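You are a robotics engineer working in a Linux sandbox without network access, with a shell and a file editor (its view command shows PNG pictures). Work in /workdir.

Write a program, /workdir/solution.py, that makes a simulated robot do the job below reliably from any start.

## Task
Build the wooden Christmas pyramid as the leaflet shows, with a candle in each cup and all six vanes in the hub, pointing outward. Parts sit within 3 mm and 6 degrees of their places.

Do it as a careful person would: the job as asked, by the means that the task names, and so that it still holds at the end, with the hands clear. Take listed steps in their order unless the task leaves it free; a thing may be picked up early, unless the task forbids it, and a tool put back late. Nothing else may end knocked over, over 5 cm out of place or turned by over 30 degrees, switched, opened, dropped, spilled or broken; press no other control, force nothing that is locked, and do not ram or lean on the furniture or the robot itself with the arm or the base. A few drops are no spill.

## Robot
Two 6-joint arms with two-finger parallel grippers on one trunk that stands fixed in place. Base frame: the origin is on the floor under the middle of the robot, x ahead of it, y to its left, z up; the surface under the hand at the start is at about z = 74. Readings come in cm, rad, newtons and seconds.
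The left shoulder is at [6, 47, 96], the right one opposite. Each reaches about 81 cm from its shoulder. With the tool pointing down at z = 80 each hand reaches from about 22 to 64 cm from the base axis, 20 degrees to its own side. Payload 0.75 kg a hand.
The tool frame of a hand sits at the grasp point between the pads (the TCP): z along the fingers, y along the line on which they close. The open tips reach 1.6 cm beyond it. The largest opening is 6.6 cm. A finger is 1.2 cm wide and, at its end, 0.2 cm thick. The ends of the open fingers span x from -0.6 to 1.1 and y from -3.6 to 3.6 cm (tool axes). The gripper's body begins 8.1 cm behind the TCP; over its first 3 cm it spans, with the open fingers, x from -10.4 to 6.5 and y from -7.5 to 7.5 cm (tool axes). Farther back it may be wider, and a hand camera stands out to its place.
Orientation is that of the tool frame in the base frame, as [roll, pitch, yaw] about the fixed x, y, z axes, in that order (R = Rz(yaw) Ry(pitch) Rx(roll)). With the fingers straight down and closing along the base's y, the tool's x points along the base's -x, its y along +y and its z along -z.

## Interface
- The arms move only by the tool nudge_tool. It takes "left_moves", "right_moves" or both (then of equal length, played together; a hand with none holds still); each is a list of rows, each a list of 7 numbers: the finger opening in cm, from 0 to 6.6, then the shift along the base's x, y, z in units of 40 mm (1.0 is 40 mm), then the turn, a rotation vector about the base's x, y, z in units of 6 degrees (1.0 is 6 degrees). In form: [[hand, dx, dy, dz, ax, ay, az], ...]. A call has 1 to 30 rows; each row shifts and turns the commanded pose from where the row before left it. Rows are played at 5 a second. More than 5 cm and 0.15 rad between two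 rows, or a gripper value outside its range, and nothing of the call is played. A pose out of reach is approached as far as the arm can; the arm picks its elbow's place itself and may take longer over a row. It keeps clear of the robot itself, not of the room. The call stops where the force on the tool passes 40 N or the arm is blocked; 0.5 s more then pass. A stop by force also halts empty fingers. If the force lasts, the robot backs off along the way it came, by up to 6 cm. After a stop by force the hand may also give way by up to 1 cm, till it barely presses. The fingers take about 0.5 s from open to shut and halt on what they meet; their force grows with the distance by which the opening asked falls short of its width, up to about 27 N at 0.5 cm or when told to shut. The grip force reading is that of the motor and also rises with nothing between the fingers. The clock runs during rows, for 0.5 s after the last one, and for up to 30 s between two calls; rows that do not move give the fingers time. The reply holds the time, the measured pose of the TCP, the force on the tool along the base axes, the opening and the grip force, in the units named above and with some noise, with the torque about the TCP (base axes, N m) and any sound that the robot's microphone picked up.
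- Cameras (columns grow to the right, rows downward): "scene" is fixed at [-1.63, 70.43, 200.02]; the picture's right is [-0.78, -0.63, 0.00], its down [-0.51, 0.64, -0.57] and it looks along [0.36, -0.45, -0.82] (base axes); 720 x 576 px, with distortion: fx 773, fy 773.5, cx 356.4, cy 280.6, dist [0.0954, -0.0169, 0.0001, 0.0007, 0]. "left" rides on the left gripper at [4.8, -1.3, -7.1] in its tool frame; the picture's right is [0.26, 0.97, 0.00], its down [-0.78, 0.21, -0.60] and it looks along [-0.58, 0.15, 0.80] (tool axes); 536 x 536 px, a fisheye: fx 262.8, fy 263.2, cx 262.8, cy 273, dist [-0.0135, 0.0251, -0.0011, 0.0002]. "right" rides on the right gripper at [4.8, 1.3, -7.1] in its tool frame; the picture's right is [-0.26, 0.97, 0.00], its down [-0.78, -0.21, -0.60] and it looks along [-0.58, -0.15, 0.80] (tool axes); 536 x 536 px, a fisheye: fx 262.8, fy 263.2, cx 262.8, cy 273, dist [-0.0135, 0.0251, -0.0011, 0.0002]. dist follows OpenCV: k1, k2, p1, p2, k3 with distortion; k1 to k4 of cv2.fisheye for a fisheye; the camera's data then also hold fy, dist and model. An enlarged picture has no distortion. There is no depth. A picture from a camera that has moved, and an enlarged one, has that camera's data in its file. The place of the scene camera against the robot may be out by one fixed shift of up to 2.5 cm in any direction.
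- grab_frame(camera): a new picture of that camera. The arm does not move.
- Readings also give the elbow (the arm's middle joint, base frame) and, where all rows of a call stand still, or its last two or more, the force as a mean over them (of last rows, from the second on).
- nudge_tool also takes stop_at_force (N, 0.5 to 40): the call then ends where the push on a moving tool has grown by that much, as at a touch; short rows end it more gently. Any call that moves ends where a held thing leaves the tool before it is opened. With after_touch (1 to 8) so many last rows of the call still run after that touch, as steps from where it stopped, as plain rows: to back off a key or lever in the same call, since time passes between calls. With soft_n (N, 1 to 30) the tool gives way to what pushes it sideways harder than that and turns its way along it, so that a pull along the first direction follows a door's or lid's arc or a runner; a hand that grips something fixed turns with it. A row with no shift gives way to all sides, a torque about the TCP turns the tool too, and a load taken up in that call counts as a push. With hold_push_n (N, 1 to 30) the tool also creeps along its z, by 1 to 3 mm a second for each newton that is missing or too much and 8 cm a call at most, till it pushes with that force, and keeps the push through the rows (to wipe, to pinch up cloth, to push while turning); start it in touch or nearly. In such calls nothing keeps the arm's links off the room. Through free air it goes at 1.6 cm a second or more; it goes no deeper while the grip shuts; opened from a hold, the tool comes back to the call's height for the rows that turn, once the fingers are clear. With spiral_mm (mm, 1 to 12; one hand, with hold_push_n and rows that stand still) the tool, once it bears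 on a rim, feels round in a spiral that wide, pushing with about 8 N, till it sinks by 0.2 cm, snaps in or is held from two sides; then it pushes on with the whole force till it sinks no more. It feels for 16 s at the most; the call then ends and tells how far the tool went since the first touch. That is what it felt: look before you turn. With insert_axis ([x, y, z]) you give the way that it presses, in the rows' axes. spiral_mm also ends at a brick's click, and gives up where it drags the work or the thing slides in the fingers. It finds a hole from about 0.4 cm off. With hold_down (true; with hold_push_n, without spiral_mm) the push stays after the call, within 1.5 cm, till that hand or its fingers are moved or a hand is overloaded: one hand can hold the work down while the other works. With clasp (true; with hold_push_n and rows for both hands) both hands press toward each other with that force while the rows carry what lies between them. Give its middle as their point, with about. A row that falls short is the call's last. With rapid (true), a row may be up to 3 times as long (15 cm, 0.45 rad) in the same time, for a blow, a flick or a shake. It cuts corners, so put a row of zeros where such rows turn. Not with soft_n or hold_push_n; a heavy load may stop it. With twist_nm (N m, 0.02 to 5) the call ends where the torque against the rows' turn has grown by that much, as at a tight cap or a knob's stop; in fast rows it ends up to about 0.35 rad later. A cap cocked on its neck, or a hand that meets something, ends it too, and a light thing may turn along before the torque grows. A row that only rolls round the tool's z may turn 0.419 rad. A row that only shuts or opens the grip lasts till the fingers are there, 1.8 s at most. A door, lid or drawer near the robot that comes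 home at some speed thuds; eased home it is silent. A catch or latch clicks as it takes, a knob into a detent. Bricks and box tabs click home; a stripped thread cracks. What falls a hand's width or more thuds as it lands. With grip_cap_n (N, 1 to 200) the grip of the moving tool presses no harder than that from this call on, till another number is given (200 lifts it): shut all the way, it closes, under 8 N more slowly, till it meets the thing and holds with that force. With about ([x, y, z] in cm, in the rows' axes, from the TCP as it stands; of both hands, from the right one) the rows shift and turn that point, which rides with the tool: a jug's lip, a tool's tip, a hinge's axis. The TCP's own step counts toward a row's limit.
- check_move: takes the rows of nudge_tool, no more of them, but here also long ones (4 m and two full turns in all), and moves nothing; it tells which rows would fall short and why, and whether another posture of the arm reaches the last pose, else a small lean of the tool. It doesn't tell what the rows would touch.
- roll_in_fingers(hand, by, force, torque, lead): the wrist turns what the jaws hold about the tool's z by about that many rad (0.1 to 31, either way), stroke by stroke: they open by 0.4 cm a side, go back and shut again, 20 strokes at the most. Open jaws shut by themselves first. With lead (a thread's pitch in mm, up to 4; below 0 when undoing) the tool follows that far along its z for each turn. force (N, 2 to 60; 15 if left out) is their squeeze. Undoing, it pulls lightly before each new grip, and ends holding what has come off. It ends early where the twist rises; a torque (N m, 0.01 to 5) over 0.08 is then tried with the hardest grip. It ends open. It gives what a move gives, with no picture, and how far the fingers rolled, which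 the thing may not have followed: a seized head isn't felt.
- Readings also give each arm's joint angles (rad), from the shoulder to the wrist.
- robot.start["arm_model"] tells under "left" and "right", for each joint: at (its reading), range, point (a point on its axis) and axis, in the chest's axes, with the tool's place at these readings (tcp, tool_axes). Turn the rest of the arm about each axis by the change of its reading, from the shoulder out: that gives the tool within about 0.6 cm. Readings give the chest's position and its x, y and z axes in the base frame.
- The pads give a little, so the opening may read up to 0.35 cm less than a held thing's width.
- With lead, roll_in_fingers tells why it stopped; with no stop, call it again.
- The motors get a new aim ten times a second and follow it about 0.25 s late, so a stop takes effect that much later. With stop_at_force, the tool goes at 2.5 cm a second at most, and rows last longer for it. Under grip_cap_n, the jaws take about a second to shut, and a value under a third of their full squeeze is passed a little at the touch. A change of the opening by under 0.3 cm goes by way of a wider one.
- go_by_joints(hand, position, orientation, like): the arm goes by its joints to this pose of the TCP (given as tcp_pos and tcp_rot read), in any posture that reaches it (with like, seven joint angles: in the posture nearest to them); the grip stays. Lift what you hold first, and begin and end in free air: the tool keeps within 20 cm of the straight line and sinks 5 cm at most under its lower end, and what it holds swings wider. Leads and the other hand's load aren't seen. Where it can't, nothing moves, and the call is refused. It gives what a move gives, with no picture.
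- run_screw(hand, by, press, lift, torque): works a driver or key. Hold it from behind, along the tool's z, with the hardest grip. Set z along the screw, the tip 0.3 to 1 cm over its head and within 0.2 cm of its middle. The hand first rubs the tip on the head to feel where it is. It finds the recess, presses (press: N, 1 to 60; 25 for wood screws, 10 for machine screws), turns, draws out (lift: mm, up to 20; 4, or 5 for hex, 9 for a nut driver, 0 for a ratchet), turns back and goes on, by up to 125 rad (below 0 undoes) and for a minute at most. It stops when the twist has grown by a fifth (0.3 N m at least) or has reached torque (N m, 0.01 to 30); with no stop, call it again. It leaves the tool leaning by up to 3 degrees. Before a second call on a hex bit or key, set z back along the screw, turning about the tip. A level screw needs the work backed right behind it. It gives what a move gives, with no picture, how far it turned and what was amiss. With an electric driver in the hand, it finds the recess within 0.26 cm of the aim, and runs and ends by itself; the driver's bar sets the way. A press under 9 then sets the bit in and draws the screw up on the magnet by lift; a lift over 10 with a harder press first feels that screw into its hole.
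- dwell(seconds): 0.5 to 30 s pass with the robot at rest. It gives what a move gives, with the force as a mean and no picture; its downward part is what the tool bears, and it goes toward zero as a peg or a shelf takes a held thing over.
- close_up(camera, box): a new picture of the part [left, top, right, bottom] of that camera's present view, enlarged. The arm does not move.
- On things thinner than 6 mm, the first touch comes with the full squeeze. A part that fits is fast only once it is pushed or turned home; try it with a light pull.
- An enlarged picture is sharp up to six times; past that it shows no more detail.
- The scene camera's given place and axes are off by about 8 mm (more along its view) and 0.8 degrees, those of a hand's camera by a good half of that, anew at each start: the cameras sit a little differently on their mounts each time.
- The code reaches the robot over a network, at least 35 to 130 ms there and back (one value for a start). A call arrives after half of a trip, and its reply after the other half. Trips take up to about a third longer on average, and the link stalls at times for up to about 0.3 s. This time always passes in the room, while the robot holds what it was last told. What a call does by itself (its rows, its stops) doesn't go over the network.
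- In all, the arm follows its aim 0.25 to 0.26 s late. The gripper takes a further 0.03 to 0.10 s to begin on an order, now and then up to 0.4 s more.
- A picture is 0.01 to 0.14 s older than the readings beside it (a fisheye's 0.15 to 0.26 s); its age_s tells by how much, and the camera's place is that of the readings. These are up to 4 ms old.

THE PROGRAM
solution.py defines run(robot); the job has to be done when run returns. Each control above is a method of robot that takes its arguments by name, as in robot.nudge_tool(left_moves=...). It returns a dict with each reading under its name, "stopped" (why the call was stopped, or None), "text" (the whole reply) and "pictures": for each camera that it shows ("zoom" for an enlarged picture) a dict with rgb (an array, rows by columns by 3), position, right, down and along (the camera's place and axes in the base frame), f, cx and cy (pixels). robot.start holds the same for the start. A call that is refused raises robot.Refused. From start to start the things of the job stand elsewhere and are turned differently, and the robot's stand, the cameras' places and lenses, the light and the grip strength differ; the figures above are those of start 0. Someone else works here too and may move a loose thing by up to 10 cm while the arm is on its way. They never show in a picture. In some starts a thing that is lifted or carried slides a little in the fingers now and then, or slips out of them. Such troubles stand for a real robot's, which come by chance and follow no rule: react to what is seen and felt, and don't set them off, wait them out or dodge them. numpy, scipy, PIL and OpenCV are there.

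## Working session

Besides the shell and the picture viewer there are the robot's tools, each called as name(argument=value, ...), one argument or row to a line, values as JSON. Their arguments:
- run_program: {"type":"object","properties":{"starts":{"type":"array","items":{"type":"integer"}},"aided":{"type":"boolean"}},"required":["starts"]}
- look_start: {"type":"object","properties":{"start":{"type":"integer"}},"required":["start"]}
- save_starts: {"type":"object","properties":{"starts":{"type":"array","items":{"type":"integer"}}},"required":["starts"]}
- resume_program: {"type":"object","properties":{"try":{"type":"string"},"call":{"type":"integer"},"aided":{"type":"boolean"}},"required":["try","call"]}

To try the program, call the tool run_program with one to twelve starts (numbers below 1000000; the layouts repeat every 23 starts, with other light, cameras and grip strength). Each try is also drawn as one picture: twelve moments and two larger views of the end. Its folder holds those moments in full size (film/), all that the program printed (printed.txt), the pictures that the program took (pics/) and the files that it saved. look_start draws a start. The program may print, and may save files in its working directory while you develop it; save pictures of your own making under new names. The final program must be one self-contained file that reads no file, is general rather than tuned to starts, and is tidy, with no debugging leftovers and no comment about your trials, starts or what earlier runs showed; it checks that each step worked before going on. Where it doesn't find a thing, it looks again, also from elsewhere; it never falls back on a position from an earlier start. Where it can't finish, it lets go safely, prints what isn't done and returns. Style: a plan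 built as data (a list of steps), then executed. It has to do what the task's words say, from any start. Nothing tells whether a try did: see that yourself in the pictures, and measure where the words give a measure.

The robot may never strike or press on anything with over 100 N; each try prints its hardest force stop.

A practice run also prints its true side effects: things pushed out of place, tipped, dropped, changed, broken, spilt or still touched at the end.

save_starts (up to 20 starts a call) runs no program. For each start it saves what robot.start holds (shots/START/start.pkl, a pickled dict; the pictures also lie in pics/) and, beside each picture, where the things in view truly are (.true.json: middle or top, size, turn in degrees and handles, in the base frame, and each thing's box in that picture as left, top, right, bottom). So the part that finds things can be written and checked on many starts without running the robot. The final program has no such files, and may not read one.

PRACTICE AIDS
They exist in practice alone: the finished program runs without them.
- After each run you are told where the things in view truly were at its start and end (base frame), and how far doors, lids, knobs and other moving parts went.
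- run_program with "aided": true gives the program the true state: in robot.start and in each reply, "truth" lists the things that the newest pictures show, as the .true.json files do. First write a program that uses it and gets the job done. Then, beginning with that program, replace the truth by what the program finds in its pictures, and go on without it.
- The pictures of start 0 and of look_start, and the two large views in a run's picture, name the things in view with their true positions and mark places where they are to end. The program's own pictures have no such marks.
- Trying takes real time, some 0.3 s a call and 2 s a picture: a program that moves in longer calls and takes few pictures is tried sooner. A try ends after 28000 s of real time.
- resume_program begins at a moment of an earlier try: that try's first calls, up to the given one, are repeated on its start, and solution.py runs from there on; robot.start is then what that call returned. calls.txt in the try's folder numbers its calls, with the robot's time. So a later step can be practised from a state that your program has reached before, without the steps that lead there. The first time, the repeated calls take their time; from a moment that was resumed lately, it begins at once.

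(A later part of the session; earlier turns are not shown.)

View /workdir/m.png

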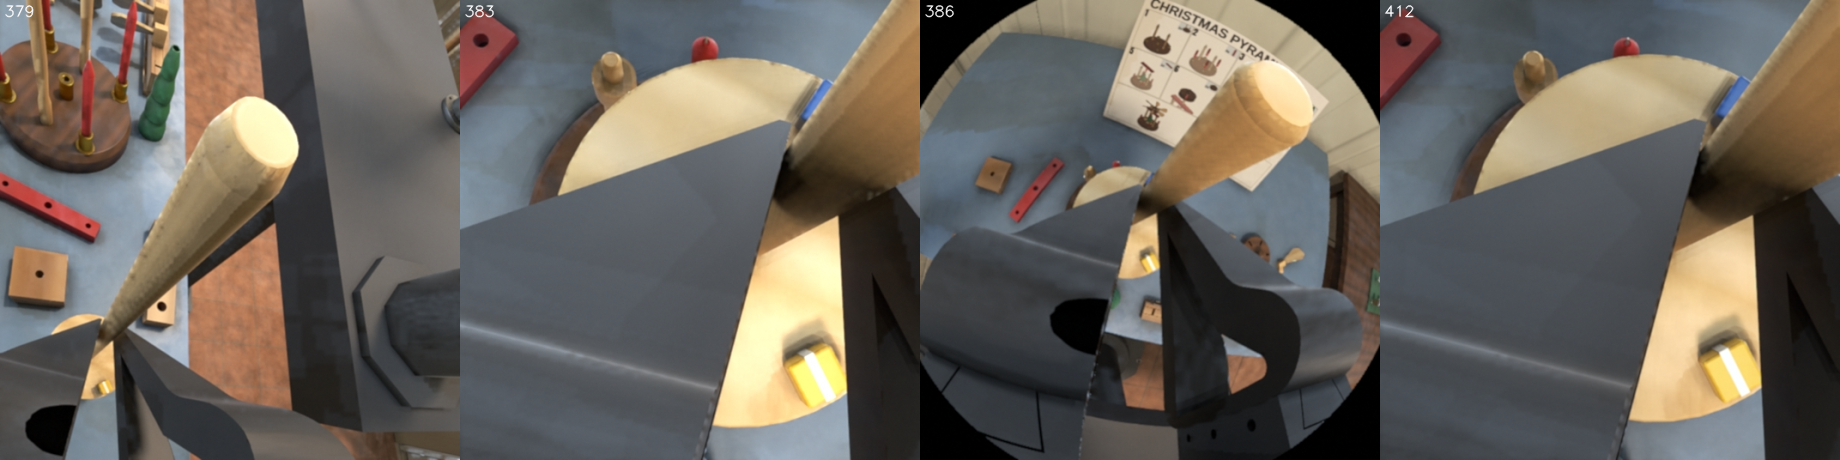

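```bash
cd /workdir; md5sum solution.py bak/solution_049.py; wc -l src/*; cat src/78_look*; cat src/80_skills*
```

```text
ccebca754b2deecc150832fe8609d854  solution.py
ccebca754b2deecc150832fe8609d854  bak/solution_049.py
    21 src/00_head.py
    89 src/10_geometry.py
   178 src/20_shape.py
    64 src/30_parts.py
    40 src/32_steps.py
    75 src/35_kin.py
    81 src/37_body.py
   127 src/40_view.py
   192 src/45_belief.py
   140 src/55_arm.py
    99 src/60_cell.py
   100 src/65_route.py
   175 src/70_search.py
   115 src/72_survey.py
    76 src/74_grips.py
   162 src/76_transfer.py
   128 src/78_look.py
   298 src/80_skills.py
   169 src/85_shove.py
   156 src/90_run.py
  2485 total
# ---------------------------------------------------------------- looking at the work

class Lost(Setback):
    """A thing is not where it was."""

    def __init__(self, thing):
        super().__init__(f"the {thing.kind} is not where it was")
        self.thing = thing


class Proud(Setback):
    """A part is in its seat, but not all the way."""

    def __init__(self, thing):
        super().__init__(f"the {thing.kind} is not fully home")
        self.thing = thing


SIGHT = unit([0, -0.35, 1])


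def viewpoints(arm, points, others=(), keep_off=(), distance=(15, 30), rise=0.4):
    """Tool poses from which the camera sees the points, across the other lines of sight; best first."""
    middle, mount, space = points.mean(0), arm.camera.local, Space(arm)
    space.obstacles += list(keep_off)
    turns = Rotation.from_quat(RANDOM.normal(size=(6000, 4))).as_matrix()
    rays, distances = turns @ mount[:3, :3] @ SIGHT, RANDOM.uniform(*distance, len(turns))
    eyes, tools = middle - rays * distances[:, None], np.tile(np.eye(4), (len(turns), 1, 1))
    tools[:, :3, :3], tools[:, :3, 3] = turns, eyes - turns @ mount[:3, 3]
    costs = strain(arm.hand, tools) + distances / 15 + 3 * (rays[:, 2] + rise) ** 2 + 9 * (rays[:, 2] > -0.1)
    for eye in others:
        costs += 3 * (rays @ unit(middle - eye)) ** 2
    found = []
    for k in np.argsort(costs)[:150]:
        if costs[k] < (sorted(found)[2][0] if len(found) > 2 else 12) and space.room(tools[k], WIDE, limit=4) > 3.5:
            found.append((costs[k] + 6 * concealed(space.obstacles, eyes[k], points).mean(), k))
    return [tools[k] for _, k in sorted(found)[:3]]


def go_and_watch(arm, points, **options):
    """Take an empty hand to where it sees the points; tell whether there is such a place."""
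    arm.opening = WIDE
    goal = next((T for T in viewpoints(arm, points, **options) if find_route(arm, T)), None)
    if goal is not None:
        travel(arm, goal)
    return goal is not None


def sight(arms, things, points=None, jolt=1.0):
    """Close-ups by these hands that bring the things' places up to date; one that is plainly gone is lost."""
    points = place(things[0].T, things[0].shape.corners) if points is None else points
    riders = [vane for vane in arms[0].cell.all("vane") if vane.seat and vane.parent in things and vane not in things]
    for thing in dict.fromkeys(under for thing in riders + things for under in thing.stack):
        thing.slacken()
    marks = {thing: [] for thing in things}
    for arm in arms:
        view = arm.cell.picture(arm, points)
        for rider in riders:
            arm.cell.track(rider, view)
        for thing in things:
            marks[thing].append(arm.cell.track(thing, view, jolt))
    for thing in things:
        told = [mark for mark in marks[thing] if mark is not None]
        if told and max(told) < GOOD_FIT:
            raise Lost(thing)


def glance(arm):
    """A wide look at whether anything has been moved."""
    gone = arm.cell.scan(arm.cell.picture(arm))
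    if gone:
        raise Lost(gone[0])


def look_for(cell, thing):
    """Look for a thing from where the hands are, then round its last place, then all over the table."""
    spot, views = np.r_[thing.middle[:2], TABLE + 1], []
    free = sorted((arm for arm in cell.arms.values() if not arm.held), key=lambda arm: norm(shoulder(arm.hand) - spot))
    thing.found = False
    if not thing.shape.portable:
        discover(cell, thing, [cell.picture(arm) for arm in cell.arms.values()], spot, 0.65)
    fence = [(other.shape, shifted(other.T, 8 * way)) for other in cell.kit if thing in other.stack for way in ring(6)]
    for _ in range(0 if thing.found else 4):
        park(free[0].partner)
        if go_and_watch(free[0], spot + 7 * ring(8), others=[view.T[:3, 3] for view in views], keep_off=fence,
                        distance=(24, 42), rise=0.85):
            views.append(cell.picture(free[0]))
    if views:
        take_stock(cell, views, spot)
    if not thing.found:
        take_stock(cell, views + [view for arm in free for view in overview(arm, 1)])
    if not thing.found:
        raise Setback(f"the {thing.kind} is nowhere to be seen")
    if thing.seat:
        confirm_seat(cell, thing)


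def confirm_seat(cell, thing):
    """Check that a part sits right; if it doesn't seem to, judge it afresh from two more sides."""
    if thing.seat.holds(thing):
        return
    points, eyes = place(thing.T, thing.shape.corners), []
    thing.loosen([0.05, 0.05, 0.2], 0.04, thing.T)
    for arm in cell.arms.values():
        park(arm.partner)
        if not arm.held and go_and_watch(arm, points, others=eyes):
            sight([arm], thing.stack[:2], np.vstack([points, thing.parent.middle]))
            eyes.append(arm.camera.T[:3, 3])
    if not thing.seat.holds(thing, 1.2, 15):
        thing.seat = None
        raise Setback(f"the {thing.kind} is not in its seat")
    if not thing.seat.holds(thing) and thing.nudges < 2:
        raise Proud(thing)


def inspect(cell):
    """Look over the parts that nothing locks in place, from both sides."""
    groups = [cell.all("base") + cell.all("candle") + cell.all("hub"), cell.all("hub") + cell.all("vane")]
    for arm in cell.arms.values():
        park(arm.partner)
        if go_and_watch(arm, np.array([thing.middle for thing in sum(groups, [])]), distance=(30, 40), rise=0.6):
            for group in groups:
                sight([arm], group, np.vstack([place(thing.T, thing.shape.corners) for thing in group]))
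    for group in groups:
        for thing in group[1:]:
            confirm_seat(cell, thing)


# ---------------------------------------------------------------- handling parts

EMPTY = 0.05


def lookout(arm, goal):
    """A pose within reach a little above or behind the goal, with a roomy way between the two."""
    space, load, inward = Space(arm), arm.cargo, unit(shoulder(arm.hand) - goal[:3, 3]) * [1, 1, 0]

    def awkwardness(above):
        way = [blend(goal, above, share) for share in (0.3, 0.6, 1)]
        return strain(arm.hand, np.array(way)).max() / 3 - sum(space.room(T, arm.opening, load, 3.0) for T in way)

    for length, nearer in ((9, 0), (9, 0.4), (9, 0.8), (5, 0.8)):
        ways = [unit(Z - back * goal[:3, 2] + nearer * inward) for back in (0.6, 0, 2, 9)]
        above = min((shifted(goal, length * way) for way in ways), key=awkwardness)
        if awkwardness(above) < np.inf:
            return above
    return goal


def approach(arm, goal, thing):
    """Come down to a pose near a thing, with a look on the way whether it is still there."""
    if apart(arm.T, goal) > 12:
        travel(arm, lookout(arm, goal))
        expected = thing.T
        sight([arm], [thing], jolt=2.0)
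        if apart(expected, thing.T) > 3:
            raise Setback(f"the {thing.kind} has moved")
        glance(arm)
    travel(arm, goal)


def close_on(arm, grip, thing, hold, skewed=False):
    """Close the jaws on a thing; hold is the tool's pose in the thing's axes."""
    arm.opening = grip.gape
    thing.failures.append((arm, grip.T))
    approach(arm, backed(thing.T @ hold), thing)
    sight([arm], [thing])
    if norm(arm.miss(backed(thing.T @ hold))) > 1.5 or apart(arm.T, backed(thing.T @ hold)) > 9:
        raise Setback(f"the {thing.kind} has moved")
    arm.glide(backed(thing.T @ hold, 2.2))
    sight([arm], [thing])
    arm.glide(thing.T @ hold, 0.5, False)
    arm.settle(thing.T @ hold, 0.1)
    thing.handled = thing.shape.portable
    for opening, rise in ((1.35, 0), (0.95, 0.2), (0.55, 0.4), (0.15, 0.5)) if skewed else ():
        arm.opening = grip.width + opening
        with suppress(Setback):
            arm.glide(shifted(thing.T @ hold, rise * (thing.kind == "vane") * Z), free=False)
    arm.jaws(0)
    if arm.width < EMPTY or not skewed and abs(arm.width + 0.13 - grip.width) > 0.4:
        let_go(arm, grip.gape)
        sight([arm], [thing], jolt=2.0)
        raise Setback(f"the jaws missed the {thing.kind}")
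    thing.failures.pop()


def grasp(leg, thing, hold):
    arm, grip = leg.arm, leg.grip
    skewed = leg.action == "pick" and is_turned(grip.skew)
    close_on(arm, grip, thing, hold, skewed)
    thing.put(arm, arm.T @ inverse(grip.T if skewed else hold), np.array([0.15, 0.06, 0.15]) * (1 + 2 * skewed),
              np.array([0.02, 0.04, 0.02]) * (1 + 3 * skewed), arm.T @ pose(p=PINCH))
    thing.grip, thing.seat = grip, None


def let_go(arm, gape):
    """Ease off, open the jaws and draw back."""
    arm.follow([arm.T], False)
    arm.jaws(arm.width + 0.5)
    arm.opening = max(arm.opening, gape)
    arm.glide(backed(arm.T), 0.7)


def lift_clear(arm, least):
    """Raise the held part until it is free of whatever it was in or on."""
    thing = arm.held
    for height in np.arange(least, SPINDLE_LENGTH, 0.5):
        body = [(thing.shape, shifted(thing.T, height * Z))]
        if min(clearance(body, arm.cell.bodies([thing]), 1.0), headroom(body)) > 0.6:
            if height:
                arm.glide(shifted(arm.T, height * Z), 0.5)
            return


def unwedge(arm, block, lean):
    """Lean the held vane towards its block's middle, so that the block's weight cannot wedge the tab in the slot."""
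    vane = arm.held
    leaning = vane.T @ pose(turn(-X * np.copysign(lean, unplace(vane.T, block.middle)[1])))
    arm.glide(shifted(leaning, 0.2 * Z) @ inverse(vane.local), 0.5, False)


def hangs_on(arm, block, hole):
    """Whether a block has come up with the vane that was in this hole; if it seems so, the other hand looks too."""
    cell, vane = arm.cell, arm.held
    points = place(vane.T, 6 * ring(8) - 2 * Z)
    doubt = block.doubt([0.1, 0.1, 0.3], [0.06, 0.03, 0.03], block.T @ hole)
    hanging = shifted(vane.T, -0.3 * Z) @ inverse(hole)
    found = fit(block.shape, hanging, doubt, [cell.picture(arm, points)], cell.bodies([block]))
    if not found or found.quality < GOOD_FIT or unplace(found.T @ hole, vane.T[:3, 3])[2] > 1.1:
        return False
    watching = go_and_watch(arm.partner, points, distance=(20, 45))
    return not watching or (cell.track(block, cell.picture(arm.partner, points), 1.0) or 0) < GOOD_FIT


def pick(leg, thing):
    """Take a part up; a vane that brings its block along is put back."""
    arm, block, hole = leg.arm, thing.kind == "vane" and thing.parent, thing.local
    park(arm.partner)
    grasp(leg, thing, inverse(thing.T) @ leg.tool)
    start = arm.T
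    if block:
        unwedge(arm, block, min(4 + 2 * len(thing.failures), 8) * DEG)
    lift_clear(arm, LIFT + arm.miss(start)[2])
    sight([arm], [thing])
    if block and hangs_on(arm, block, hole):
        lower(arm, lambda h: shifted(start, h * Z), lambda: -arm.miss(start)[2], 0.2, 0.6)
        thing.grip, thing.failures = None, thing.failures + [(arm, leg.grip.T)]
        thing.put(block, block.T @ hole, 0.1, 0.03, thing.T)
        let_go(arm, leg.grip.gape)
        sight([arm], [block, thing], jolt=2.0)
        raise Setback(f"the {thing.kind} binds in the {block.kind}")


def hand_over(leg, thing):
    hold = inverse(leg.tool @ thing.local) @ leg.target.tool
    park(leg.arm.partner)
    travel(leg.arm, leg.tool)
    sight([leg.arm], [thing])
    grasp(leg.target, thing, hold)
    let_go(leg.arm, leg.grip.gape)
    sight([leg.arm, leg.target.arm], [thing])


def lower(arm, tool_at, height, to, step):
    """Go down in steps, each of which is also the most that the hand presses; tell whether it got there."""
    stalls = 0
    while height() > to and stalls < 2:
        before = height()
        aim = max(before - step, to - 0.35)
        arm.glide(tool_at(aim), 0.15 + step / 8, False)
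        stalls = stalls + 1 if before - height() < 0.22 * (before - aim) else 0
    return height() <= to


def set_down(leg, thing):
    arm, cell = leg.arm, leg.arm.cell
    park(arm.partner)
    travel(arm, shifted(leg.tool, LIFT * Z))
    glance(arm)
    cell.track(thing, cell.picture(arm, place(thing.T, thing.shape.corners)), 1.0)
    lowest = headroom([(thing.shape, leg.tool @ thing.local), *finger_bodies(leg.tool, arm.width)])
    down = shifted(leg.tool, -lowest * Z)
    arm.glide(shifted(down, 1.0 * Z), 0.6)
    lower(arm, lambda h: shifted(down, h * Z), lambda: -arm.miss(down)[2], -0.5, 0.35)
    if arm.miss(down)[2] < -0.6 and len(cell.snags) < 2:
        cell.snags.append(np.r_[thing.middle[:2], TABLE])
        arm.glide(shifted(arm.T, LIFT * Z), 0.6)
        raise Setback(f"the {thing.kind} does not get down to the table here")
    thing.grip = None
    thing.lay(on_table(thing.shape, thing.T, 1), 0.8 if is_turned(leg.grip.slant) else 0.2)
    let_go(arm, leg.grip.gape)
    sight([arm], [thing], jolt=2.0)


def put_aside(arm):
    """Lay the held part on a free spot, as nearly upright as the arm allows."""
    thing, space, options = arm.held, Space(arm, partner=False), []
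    for spot in free_spots(arm.cell, thing, *ON_TABLE, 5.0, 600):
        lean = turn(RANDOM.normal(0, RANDOM.choice([0, 0.3, 1.5]), 3))
        T = pose(lean @ about_z(RANDOM.uniform(-np.pi, np.pi))) @ thing.shape.rests[0]
        T = shifted(T, (spot - place(T, thing.shape.middle)) * [1, 1, 0] - headroom([(thing.shape, T)]) * Z)
        tool = T @ inverse(thing.local)
        cost = strain(arm.hand, np.array([tool, backed(tool), shifted(tool, LIFT * Z)])).max()
        if cost < np.inf:
            room = clearance([(thing.shape, T)], space.obstacles, space.room(tool, thing.grip.gape, limit=1.0))
            options.append((cost + 5 * norm(turn_vector(lean)) - 8 * room, tool))
    if not options:
        raise Setback(f"no place to lay the {thing.kind} down")
    set_down(Leg("lay", arm, thing.grip, min(options, key=lambda option: option[0])[1], None), thing)


class Insertion:
    """Takes a held part into its seat, watched by the other hand."""

    def __init__(self, leg, thing):
        self.arm, self.seat, self.thing = leg.arm, leg.target, thing
        self.home = inverse(self.seat.host.T) @ leg.tool @ thing.local
        self.tip = thing.shape.low[2] * Z
        self.guides = self.arm.cell.all("spindle") if thing.kind in ("fir", "crossbar", "hub") else []
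        self.eyes, self.probe = [self.arm], np.zeros(3)

    def part_at(self, height):
        """The part's pose so high above its seat; at the spindle's top it follows the spindle's lean."""
        T = self.seat.host.T @ self.home @ pose(p=height * Z + self.probe)
        for spindle in self.guides:
            off = unplace(T, place(spindle.T, SPINDLE_LENGTH * Z)) * [1, 1, 0] + self.probe
            T = T @ pose(p=off * ramp(self.seat.mouths[0] - height, 3.0, 1.0))
        return T

    def tool_at(self, height):
        return self.part_at(height) @ inverse(self.thing.local)

    def height(self):
        return unplace(self.seat.T, place(self.thing.T, self.tip))[2] - self.tip[2]

    def offset(self):
        """How far the part's tip lies beside its way in."""
        return norm(place(self.part_at(self.height()), self.tip) - place(self.thing.T, self.tip))

    def around(self, height, radius):
        return place(self.part_at(height), self.tip + radius * ring(8))

    def post_watch(self):
        """Bring the other hand's camera to where it sees the last mouth from a new side."""
        arm, mouths = self.arm, self.seat.mouths
        way = [self.tool_at(height) for height in np.arange(0, mouths[0] + 2, 4)] + [backed(self.tool_at(0))]
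        if go_and_watch(arm.partner, self.around(mouths[-1] + 0.3, 1.2),
                        others=[eye.camera.T[:3, 3] for eye in self.eyes],
                        keep_off=[body for T in way for body in arm_bodies(arm.hand, T, WIDE)]):
            self.eyes = [arm, arm.partner]

    def look(self, mouth):
        points = np.vstack([place(self.thing.T, self.thing.shape.corners), self.around(mouth - 2, 3)])
        if self.seat.host.shape.portable:
            points = np.vstack([points, place(self.seat.host.T, self.seat.host.shape.corners)])
        points = points[norm(points - place(self.part_at(mouth), self.tip), axis=1) < 9.5]
        sight(self.eyes, [self.seat.host, self.thing, *self.guides], points)
        if self.offset() > 2.5 or slack(joints_for(self.arm.hand, self.tool_at(mouth))) < -0.05:
            raise Setback(f"the {self.thing.kind} is far from its way in")

    def line_up(self, mouth, above):
        """Hover over the mouth, then sink towards it in shrinking steps, in which no joint has to turn back."""
        for _ in range(3):
            self.arm.settle(self.tool_at(mouth + above), 0.2)
            self.look(mouth)
            if self.offset() < 0.4 and above < 1.5:
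                break
            above = 1.0
        for _ in range(9):
            above = self.height() - mouth
            if above < 0.14 or above < 0.4 and self.offset() < 0.05:
                break
            self.arm.glide(self.tool_at(mouth + 0.6 * above))

    def enter(self, mouth):
        for attempt in range(7):
            if attempt:
                self.arm.glide(shifted(self.arm.T, (mouth + 1.2 - self.height()) * Z), 0.5)
            if attempt in (2, 5):
                self.post_watch()
            self.probe = 0.1 * ring(4)[attempt % 4] * (attempt > 2)
            self.line_up(mouth, 1.0 if attempt else 2.0)
            if lower(self.arm, self.tool_at, self.height, mouth - 0.6, 0.35 + 0.04 * attempt):
                return
        raise Setback(f"the {self.thing.kind} does not go in")

    def run(self):
        self.thing.failures.append((self.arm, self.thing.grip.T))
        park(self.arm.partner)
        approach(self.arm, self.tool_at(self.seat.mouths[0] + 2), self.seat.host)
        self.post_watch()
        for mouth in self.seat.mouths:
            lower(self.arm, self.tool_at, self.height, mouth + 2.4, 4)
            self.enter(mouth)
        self.finish()

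    def finish(self):
        """Push the part down until it stops, let go and check."""
        arm, thing, host = self.arm, self.thing, self.seat.host
        lower(arm, self.tool_at, self.height, 1.2, 4)
        lower(arm, self.tool_at, self.height, -1.5, 0.45)
        if abs(self.height()) > 0.3:
            self.look(min(self.seat.mouths[-1], 3))
            lower(arm, self.tool_at, self.height, -1.5, 0.45)
        if self.height() > max(1.0, self.seat.mouths[-1] / 7) or self.offset() > 0.8:
            raise Setback(f"the {thing.kind} sticks on its way in")
        gape, thing.grip, thing.seat = thing.grip.gape, None, self.seat
        thing.put(host, host.T @ self.home, [0.04, 0.04, 0.3], 2.5 * thing.shape.play, thing.T)
        let_go(arm, gape)
        sight(self.eyes, [thing, host], place(thing.T, thing.shape.corners))
        confirm_seat(arm.cell, thing)


def press_home(cell, thing):
    """Take hold of a part that stands proud and push it down; pulling it out could lift its host."""
    thing.nudges += 1
    _, leg = Transfer(cell, thing, [thing.seat]).seating()
    if leg and not leg.arm.held:
        park(leg.arm.partner)
        grasp(leg, thing, inverse(thing.T) @ shifted(leg.tool, gap(thing.seat.T, thing.T)[0]))
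        Insertion(leg, thing).finish()


ACTIONS = {"pick": pick, "pass": hand_over, "lay": set_down, "seat": lambda leg, thing: Insertion(leg, thing).run()}
```

```bash
cd /workdir; cat src/45_belief*; cat src/60_cell*
```

```text
# ---------------------------------------------------------------- one estimate of arms, cameras and things

def adjoint(T):
    R = T[:3, :3]
    return np.block([[R, np.cross(T[:3, 3], R.T).T], [0 * R, R]])


def spread(shift, spin, R=np.eye(3)):
    """A pose covariance from deviations along and about the outer axes, in the axes R."""
    axes = np.kron(np.eye(2), R)
    return axes.T @ np.diag(np.r_[np.ones(3) * shift, np.ones(3) * spin] ** 2) @ axes


class Belief:
    """A Kalman filter over a tree of nodes, each of which rides on its parent."""

    def __init__(self):
        self.nodes, self.cov = [], np.zeros((0, 0))

    def add(self, node, cov):
        node.slots = slice(len(self.cov), len(self.cov) + len(cov))
        self.cov = block_diag(self.cov, cov)
        self.nodes.append(node)

    def rates(self, node, other=None):
        """How each error moves the node against the other one, in the node's axes."""
        rates = np.zeros((6, len(self.cov)))
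        for link, sign in ((node, 1), (other, -1)):
            while link is not None:
                rates[:, link.slots] += sign * link.rates()
                link = link.parent
        return adjoint(inverse(node.T)) @ rates

    def fade(self, slots, keep, cov):
        self.cov[slots] *= keep
        self.cov[:, slots] *= keep
        self.cov[slots, slots] += cov

    def correct(self, rates, before, after, change):
        gain = np.linalg.solve(before, rates @ self.cov).T
        self.cov -= gain @ (before - after) @ gain.T
        self.cov = (self.cov + self.cov.T) / 2
        step = gain @ change
        for node in self.nodes:
            node.correct(step[node.slots])


class Frame:
    def __init__(self, belief, parent, local, cov):
        self.belief, self.parent, self.local = belief, parent, local
        belief.add(self, cov)

    @property
    def T(self):
        return self.local if self.parent is None else self.parent.T @ self.local

    def rates(self):
        return adjoint(self.T)

    def correct(self, step):
        self.local = self.local @ twist(step)

    def doubt(self, shift, spin, about):
        """The covariance of shifts along and turns about the axes of another pose."""
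        between = adjoint(inverse(self.T) @ about)
        return between @ spread(shift, spin) @ between.T

    def loosen(self, shift, spin, about):
        self.belief.fade(self.slots, 1, self.doubt(shift, spin, about))

    def put(self, parent, T, shift, spin, about):
        """Forget the old place: the frame now rides on the parent, at about T."""
        self.parent, self.local = parent, T if parent is None else inverse(parent.T) @ T
        self.belief.fade(self.slots, 0, self.doubt(shift, spin, about))


class Thing(Frame):
    def __init__(self, belief, kind):
        super().__init__(belief, None, np.eye(4), np.eye(6))
        self.kind, self.shape = kind, SHAPES[kind]
        self.found, self.handled, self.failures, self.nudges = False, False, [], 0
        self.origin = self.seat = self.grip = None

    @property
    def stack(self):
        """The thing and those on which it rides."""
        return [self] + (self.parent.stack if isinstance(self.parent, Thing) else [])

    @property
    def body(self):
        return self.shape, self.T

    @property
    def middle(self):
        return place(self.T, self.shape.middle)

    def slacken(self):
        """Allow for what the thing may have crept since it was last seen."""
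        if self.grip:
            self.loosen(0.01, 0.004, self.parent.T @ pose(p=PINCH))
        elif self.parent:
            self.loosen(self.shape.play[0] + 0.002, self.shape.play, self.T)
        else:
            self.loosen([0.05, 0.05, 0], 0.003 * Z, pose(p=self.middle))

    def upset(self):
        """The covariance of the sudden shifts that the thing may suffer."""
        if self.grip:
            return self.doubt([0.4, 0.1, 0.4], [0.05, 0.15, 0.05], self.parent.T @ pose(p=PINCH))
        if self.parent:
            return self.doubt([0.02, 0.02, 0.3], 4 * self.shape.play, self.T)
        return self.doubt([0.5, 0.5, 0.05], [0.01, 0.01, 0.15], pose(p=self.middle))

    def lay(self, T, doubt):
        """The thing is loose, at about T; unless it leans on something, the table settles its height and tilt."""
        shape, flat, self.seat = self.shape, on_table(self.shape, T), None
        spin, middle = min(2 * doubt / shape.radius, 0.15), pose(p=place(T, shape.middle))
        if not shape.portable or abs(headroom([(shape, T)])) < 0.25 and angle(flat[:3, 2], T[:3, 2]) < 0.06:
            self.put(None, flat, [doubt, doubt, 0.01], [shape.rocking, shape.rocking, spin], middle)
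        else:
            self.put(None, T, doubt, spin, middle)


# ---------------------------------------------------------------- fitting a shape's edges to pictures

Fit = namedtuple("Fit", "T change cov quality seen")


def edges_in_view(shape, T, view, blockers):
    eye = unplace(T, view.T[:3, 3])
    points, along, side, colour, rim = shape.outline(eye)
    C = inverse(view.T) @ T
    pixels, normals, scale = view.frames(place(C, points), along @ C[:3, :3].T, side @ C[:3, :3].T)
    probes = points + 0.03 * side + 0.06 * unit(eye - points)
    keep = ~shape.hides(eye, probes, -0.015)
    whole = keep.sum()
    keep &= view.holds(pixels)
    blockers = blockers + [body for body in view.robot if body[0] is not shape]
    keep[keep] = ~concealed(blockers, view.T[:3, 3], place(T, (probes + np.outer(colour == HOLE, 0.2 * Z))[keep]))
    if shape.plain:
        rim[rim & keep] = ~shape.hides(eye, 3 * probes[rim & keep] - 2 * eye + 0.3 * side[rim & keep], 0)
    rates = scale[:, None] * np.c_[side, np.cross(points, side)]
    share = keep.sum() / np.clip(whole, 1, 200)
    return [v[keep] for v in (pixels, normals, colour.astype(int), rim, scale, rates)], share


def settle_on_edges(rates, offsets, weights, noise, stiffness, so_far, steps, widths):
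    """Pull each trial step onto the edges with a narrowing tolerance and keep the best one."""
    trust = min(1.0, 60 / len(rates))
    products = (rates[:, :, None] * rates[:, None]).reshape(-1, 36)
    for width in widths:
        variance = noise ** 2 + width ** 2
        misses = (offsets - (steps @ rates.T)[..., None]).astype(np.float32)
        votes = weights * np.exp(-np.minimum(misses ** 2 / (2 * variance[:, None]).astype(np.float32), 30))
        support = votes.sum(-1)
        pull = trust / (support + 0.1) / variance
        normal = stiffness + ((support * pull) @ products).reshape(-1, 6, 6)
        worth = trust * np.log1p(support / 0.1).sum(1) - 0.5 * ((steps + so_far) @ stiffness * (steps + so_far)).sum(1)
        force = ((votes * offsets).sum(-1) * pull) @ rates - stiffness @ so_far
        steps = np.linalg.solve(normal, force[..., None])[..., 0]
    best = worth.argmax()
    return steps[best], np.linalg.inv(normal[best]), support[best]


def fit(shape, start, cov, views, blockers):
    """The pose near start that lays the shape's edges on those in the views; None if too little shows."""
    T, change, doubt, stiffness = start, np.zeros(6), cov, np.linalg.inv(cov)
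    for stage in range(5):
        parts, seen, widest = [], 0, 0
        for view in views:
            (pixels, normals, colour, rim, scale, rates), share = edges_in_view(shape, T, view, blockers)
            if len(pixels) >= 8:
                reach = int(min(3 * np.sqrt(np.percentile((rates @ doubt * rates).sum(1), 90)) + 4, 48))
                parts.append((rates, *view.edges_near(pixels, normals, colour, rim, reach), scale, rim))
                seen, widest = max(seen, share), max(widest, reach)
        if not parts:
            return None
        rates, offsets, weights, scale, rim = map(np.concatenate, zip(*parts))
        steps = np.zeros((1, 6))
        if stage < 2 and widest > 7:
            steps = np.vstack([steps, 1.2 * RANDOM.multivariate_normal(np.zeros(6), doubt, widest, method="eigh")])
        widths = np.r_[np.geomspace(widest / 5, 0.7, 7), 0.5]
        step, after, support = settle_on_edges(rates, offsets, weights, np.hypot(0.6, 0.015 * scale), stiffness,
                                               change, steps, widths)
        T = T @ twist(step)
        change = np.r_[gap(np.eye(4), inverse(start) @ T)]
        doubt = 2 * after + 0.02 * np.outer(step, step) + (0.04 * cov if stage == 0 else 0)
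        if np.abs(rates @ step).max() < 2.5:
            break
    return Fit(T, change, after, np.average(np.minimum(support / 0.25, 1), weights=0.3 + 0.7 * rim), seen)


# ---------------------------------------------------------------- the robot with what it knows of the table

GOOD_FIT = 0.42


class Cell:
    def __init__(self, robot):
        self.robot, self.reply = robot, robot.start
        self.belief, self.table, self.snags = Belief(), None, []
        self.kit = [Thing(self.belief, kind) for kind in KIT]
        self.arms = {hand: Arm(self, hand) for hand in SIDE}

    def call(self, name, **arguments):
        reply = getattr(self.robot, name)(**arguments)
        if "left_tcp_pos" in reply:
            self.reply = reply
            self.recall(reply)
        return reply

    def recall(self, reply):
        for arm in self.arms.values():
            arm.read(reply)

    @property
    def things(self):
        """The things whose places are known."""
        return [thing for thing in self.kit if all(under.found for under in thing.stack)]

    def all(self, kind):
        return [thing for thing in self.things if thing.kind == kind]

    def bodies(self, without=()):
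        return [thing.body for thing in self.things if thing not in without]

    def inland(self, points):
        """How far points lie inside the table's edge."""
        return -(points[..., :2] @ self.table[:, :2].T + self.table[:, 2]).max(-1)

    def picture(self, arm, points=None):
        """The wide view of a hand's camera, or a close-up that takes in the points."""
        self.call("dwell", seconds=0.5)
        if points is None:
            view = View(self.call("grab_frame", camera=arm.hand)["pictures"][arm.hand], arm.balance)
        else:
            pixels = arm.lens.project(unplace(arm.camera.T, points))
            low, high = np.clip([pixels.min(0), pixels.max(0)], 50, arm.lens.size - 50)
            half = np.clip((high - low).max() / 2 + 12, 45, 190)
            middle = np.clip((low + high) / 2, 40 + half, arm.lens.size - 40 - half)
            box = [int(v) for v in (*(middle - half), *(middle + half))]
            view = View(self.call("close_up", camera=arm.hand, box=box)["pictures"]["zoom"], arm.balance)
        view.arm, view.readings = arm, {key: value for key, value in self.reply.items() if key != "pictures"}
        self.situate(view)
        return view

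    def situate(self, view):
        """Give the view its camera's place and the parts of the robot that may show in it."""
        arm = view.arm
        view.T, view.robot = arm.camera.T, finger_bodies(arm.T, arm.width) + arm.partner.bodies

    def measure(self, node, shape, view, blockers, jolts=()):
        """Fit a shape that rides on the node and, if it fits well, correct the estimate.

        Jolts are nodes with the covariance of a sudden shift, which is believed only if it fits clearly better.
        """
        self.situate(view)
        rates = self.belief.rates(node, view.arm.camera)
        ray = unplace(node.T, view.T[:3, 3]) - shape.middle
        before = rates @ self.belief.cov @ rates.T + spread(0.008 + 0.0004 * norm(ray), 0.015 / shape.radius)
        before[:3, :3] += np.outer(ray, ray) * 0.003 ** 2
        found = fit(shape, node.T, before, [view], blockers)
        if found and found.quality < 0.72 and found.seen > 0.25 and jolts:
            wider = before + sum(rates[:, link.slots] @ cov @ rates[:, link.slots].T for link, cov in jolts)
            other = fit(shape, node.T, wider, [view], blockers)
            if other and other.quality > max(found.quality + 0.1, 0.55) and other.seen > 0.25:
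                for link, cov in jolts:
                    self.belief.fade(link.slots, 1, cov)
                found, before = other, wider
        if found and found.quality > GOOD_FIT and found.seen > 0.12:
            self.belief.correct(rates, before, found.cov, found.change)
        return found

    def track(self, thing, view, jolt=0.0):
        """How well the view shows the thing near its place, from 0 to 1; None if it can't tell."""
        jolts = [(under, jolt ** 2 * under.upset()) for under in thing.stack if jolt]
        found = self.measure(thing, thing.shape, view, self.bodies([thing]), jolts)
        return found.quality if found and found.seen > (0.12 if found.quality > GOOD_FIT else 0.3) else None

    def scan(self, view):
        """Track everything in a wide view; give the things in whose places it shows the bare table."""
        gone, mask = [], view.uncovered(view.robot)
        for thing in self.things:
            mark, skin = self.track(thing, view), thing.shape.skin
            if mark is not None and mark < GOOD_FIT and not thing.grip and not thing.seat:
                blue, seen = view.votes(place(thing.T, skin[:, :3] - 0.12 * skin[:, 3:6]), BLUE, mask)
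                if blue.sum() > 0.3 * seen.sum() + 5:
                    gone.append(thing)
        return gone
```

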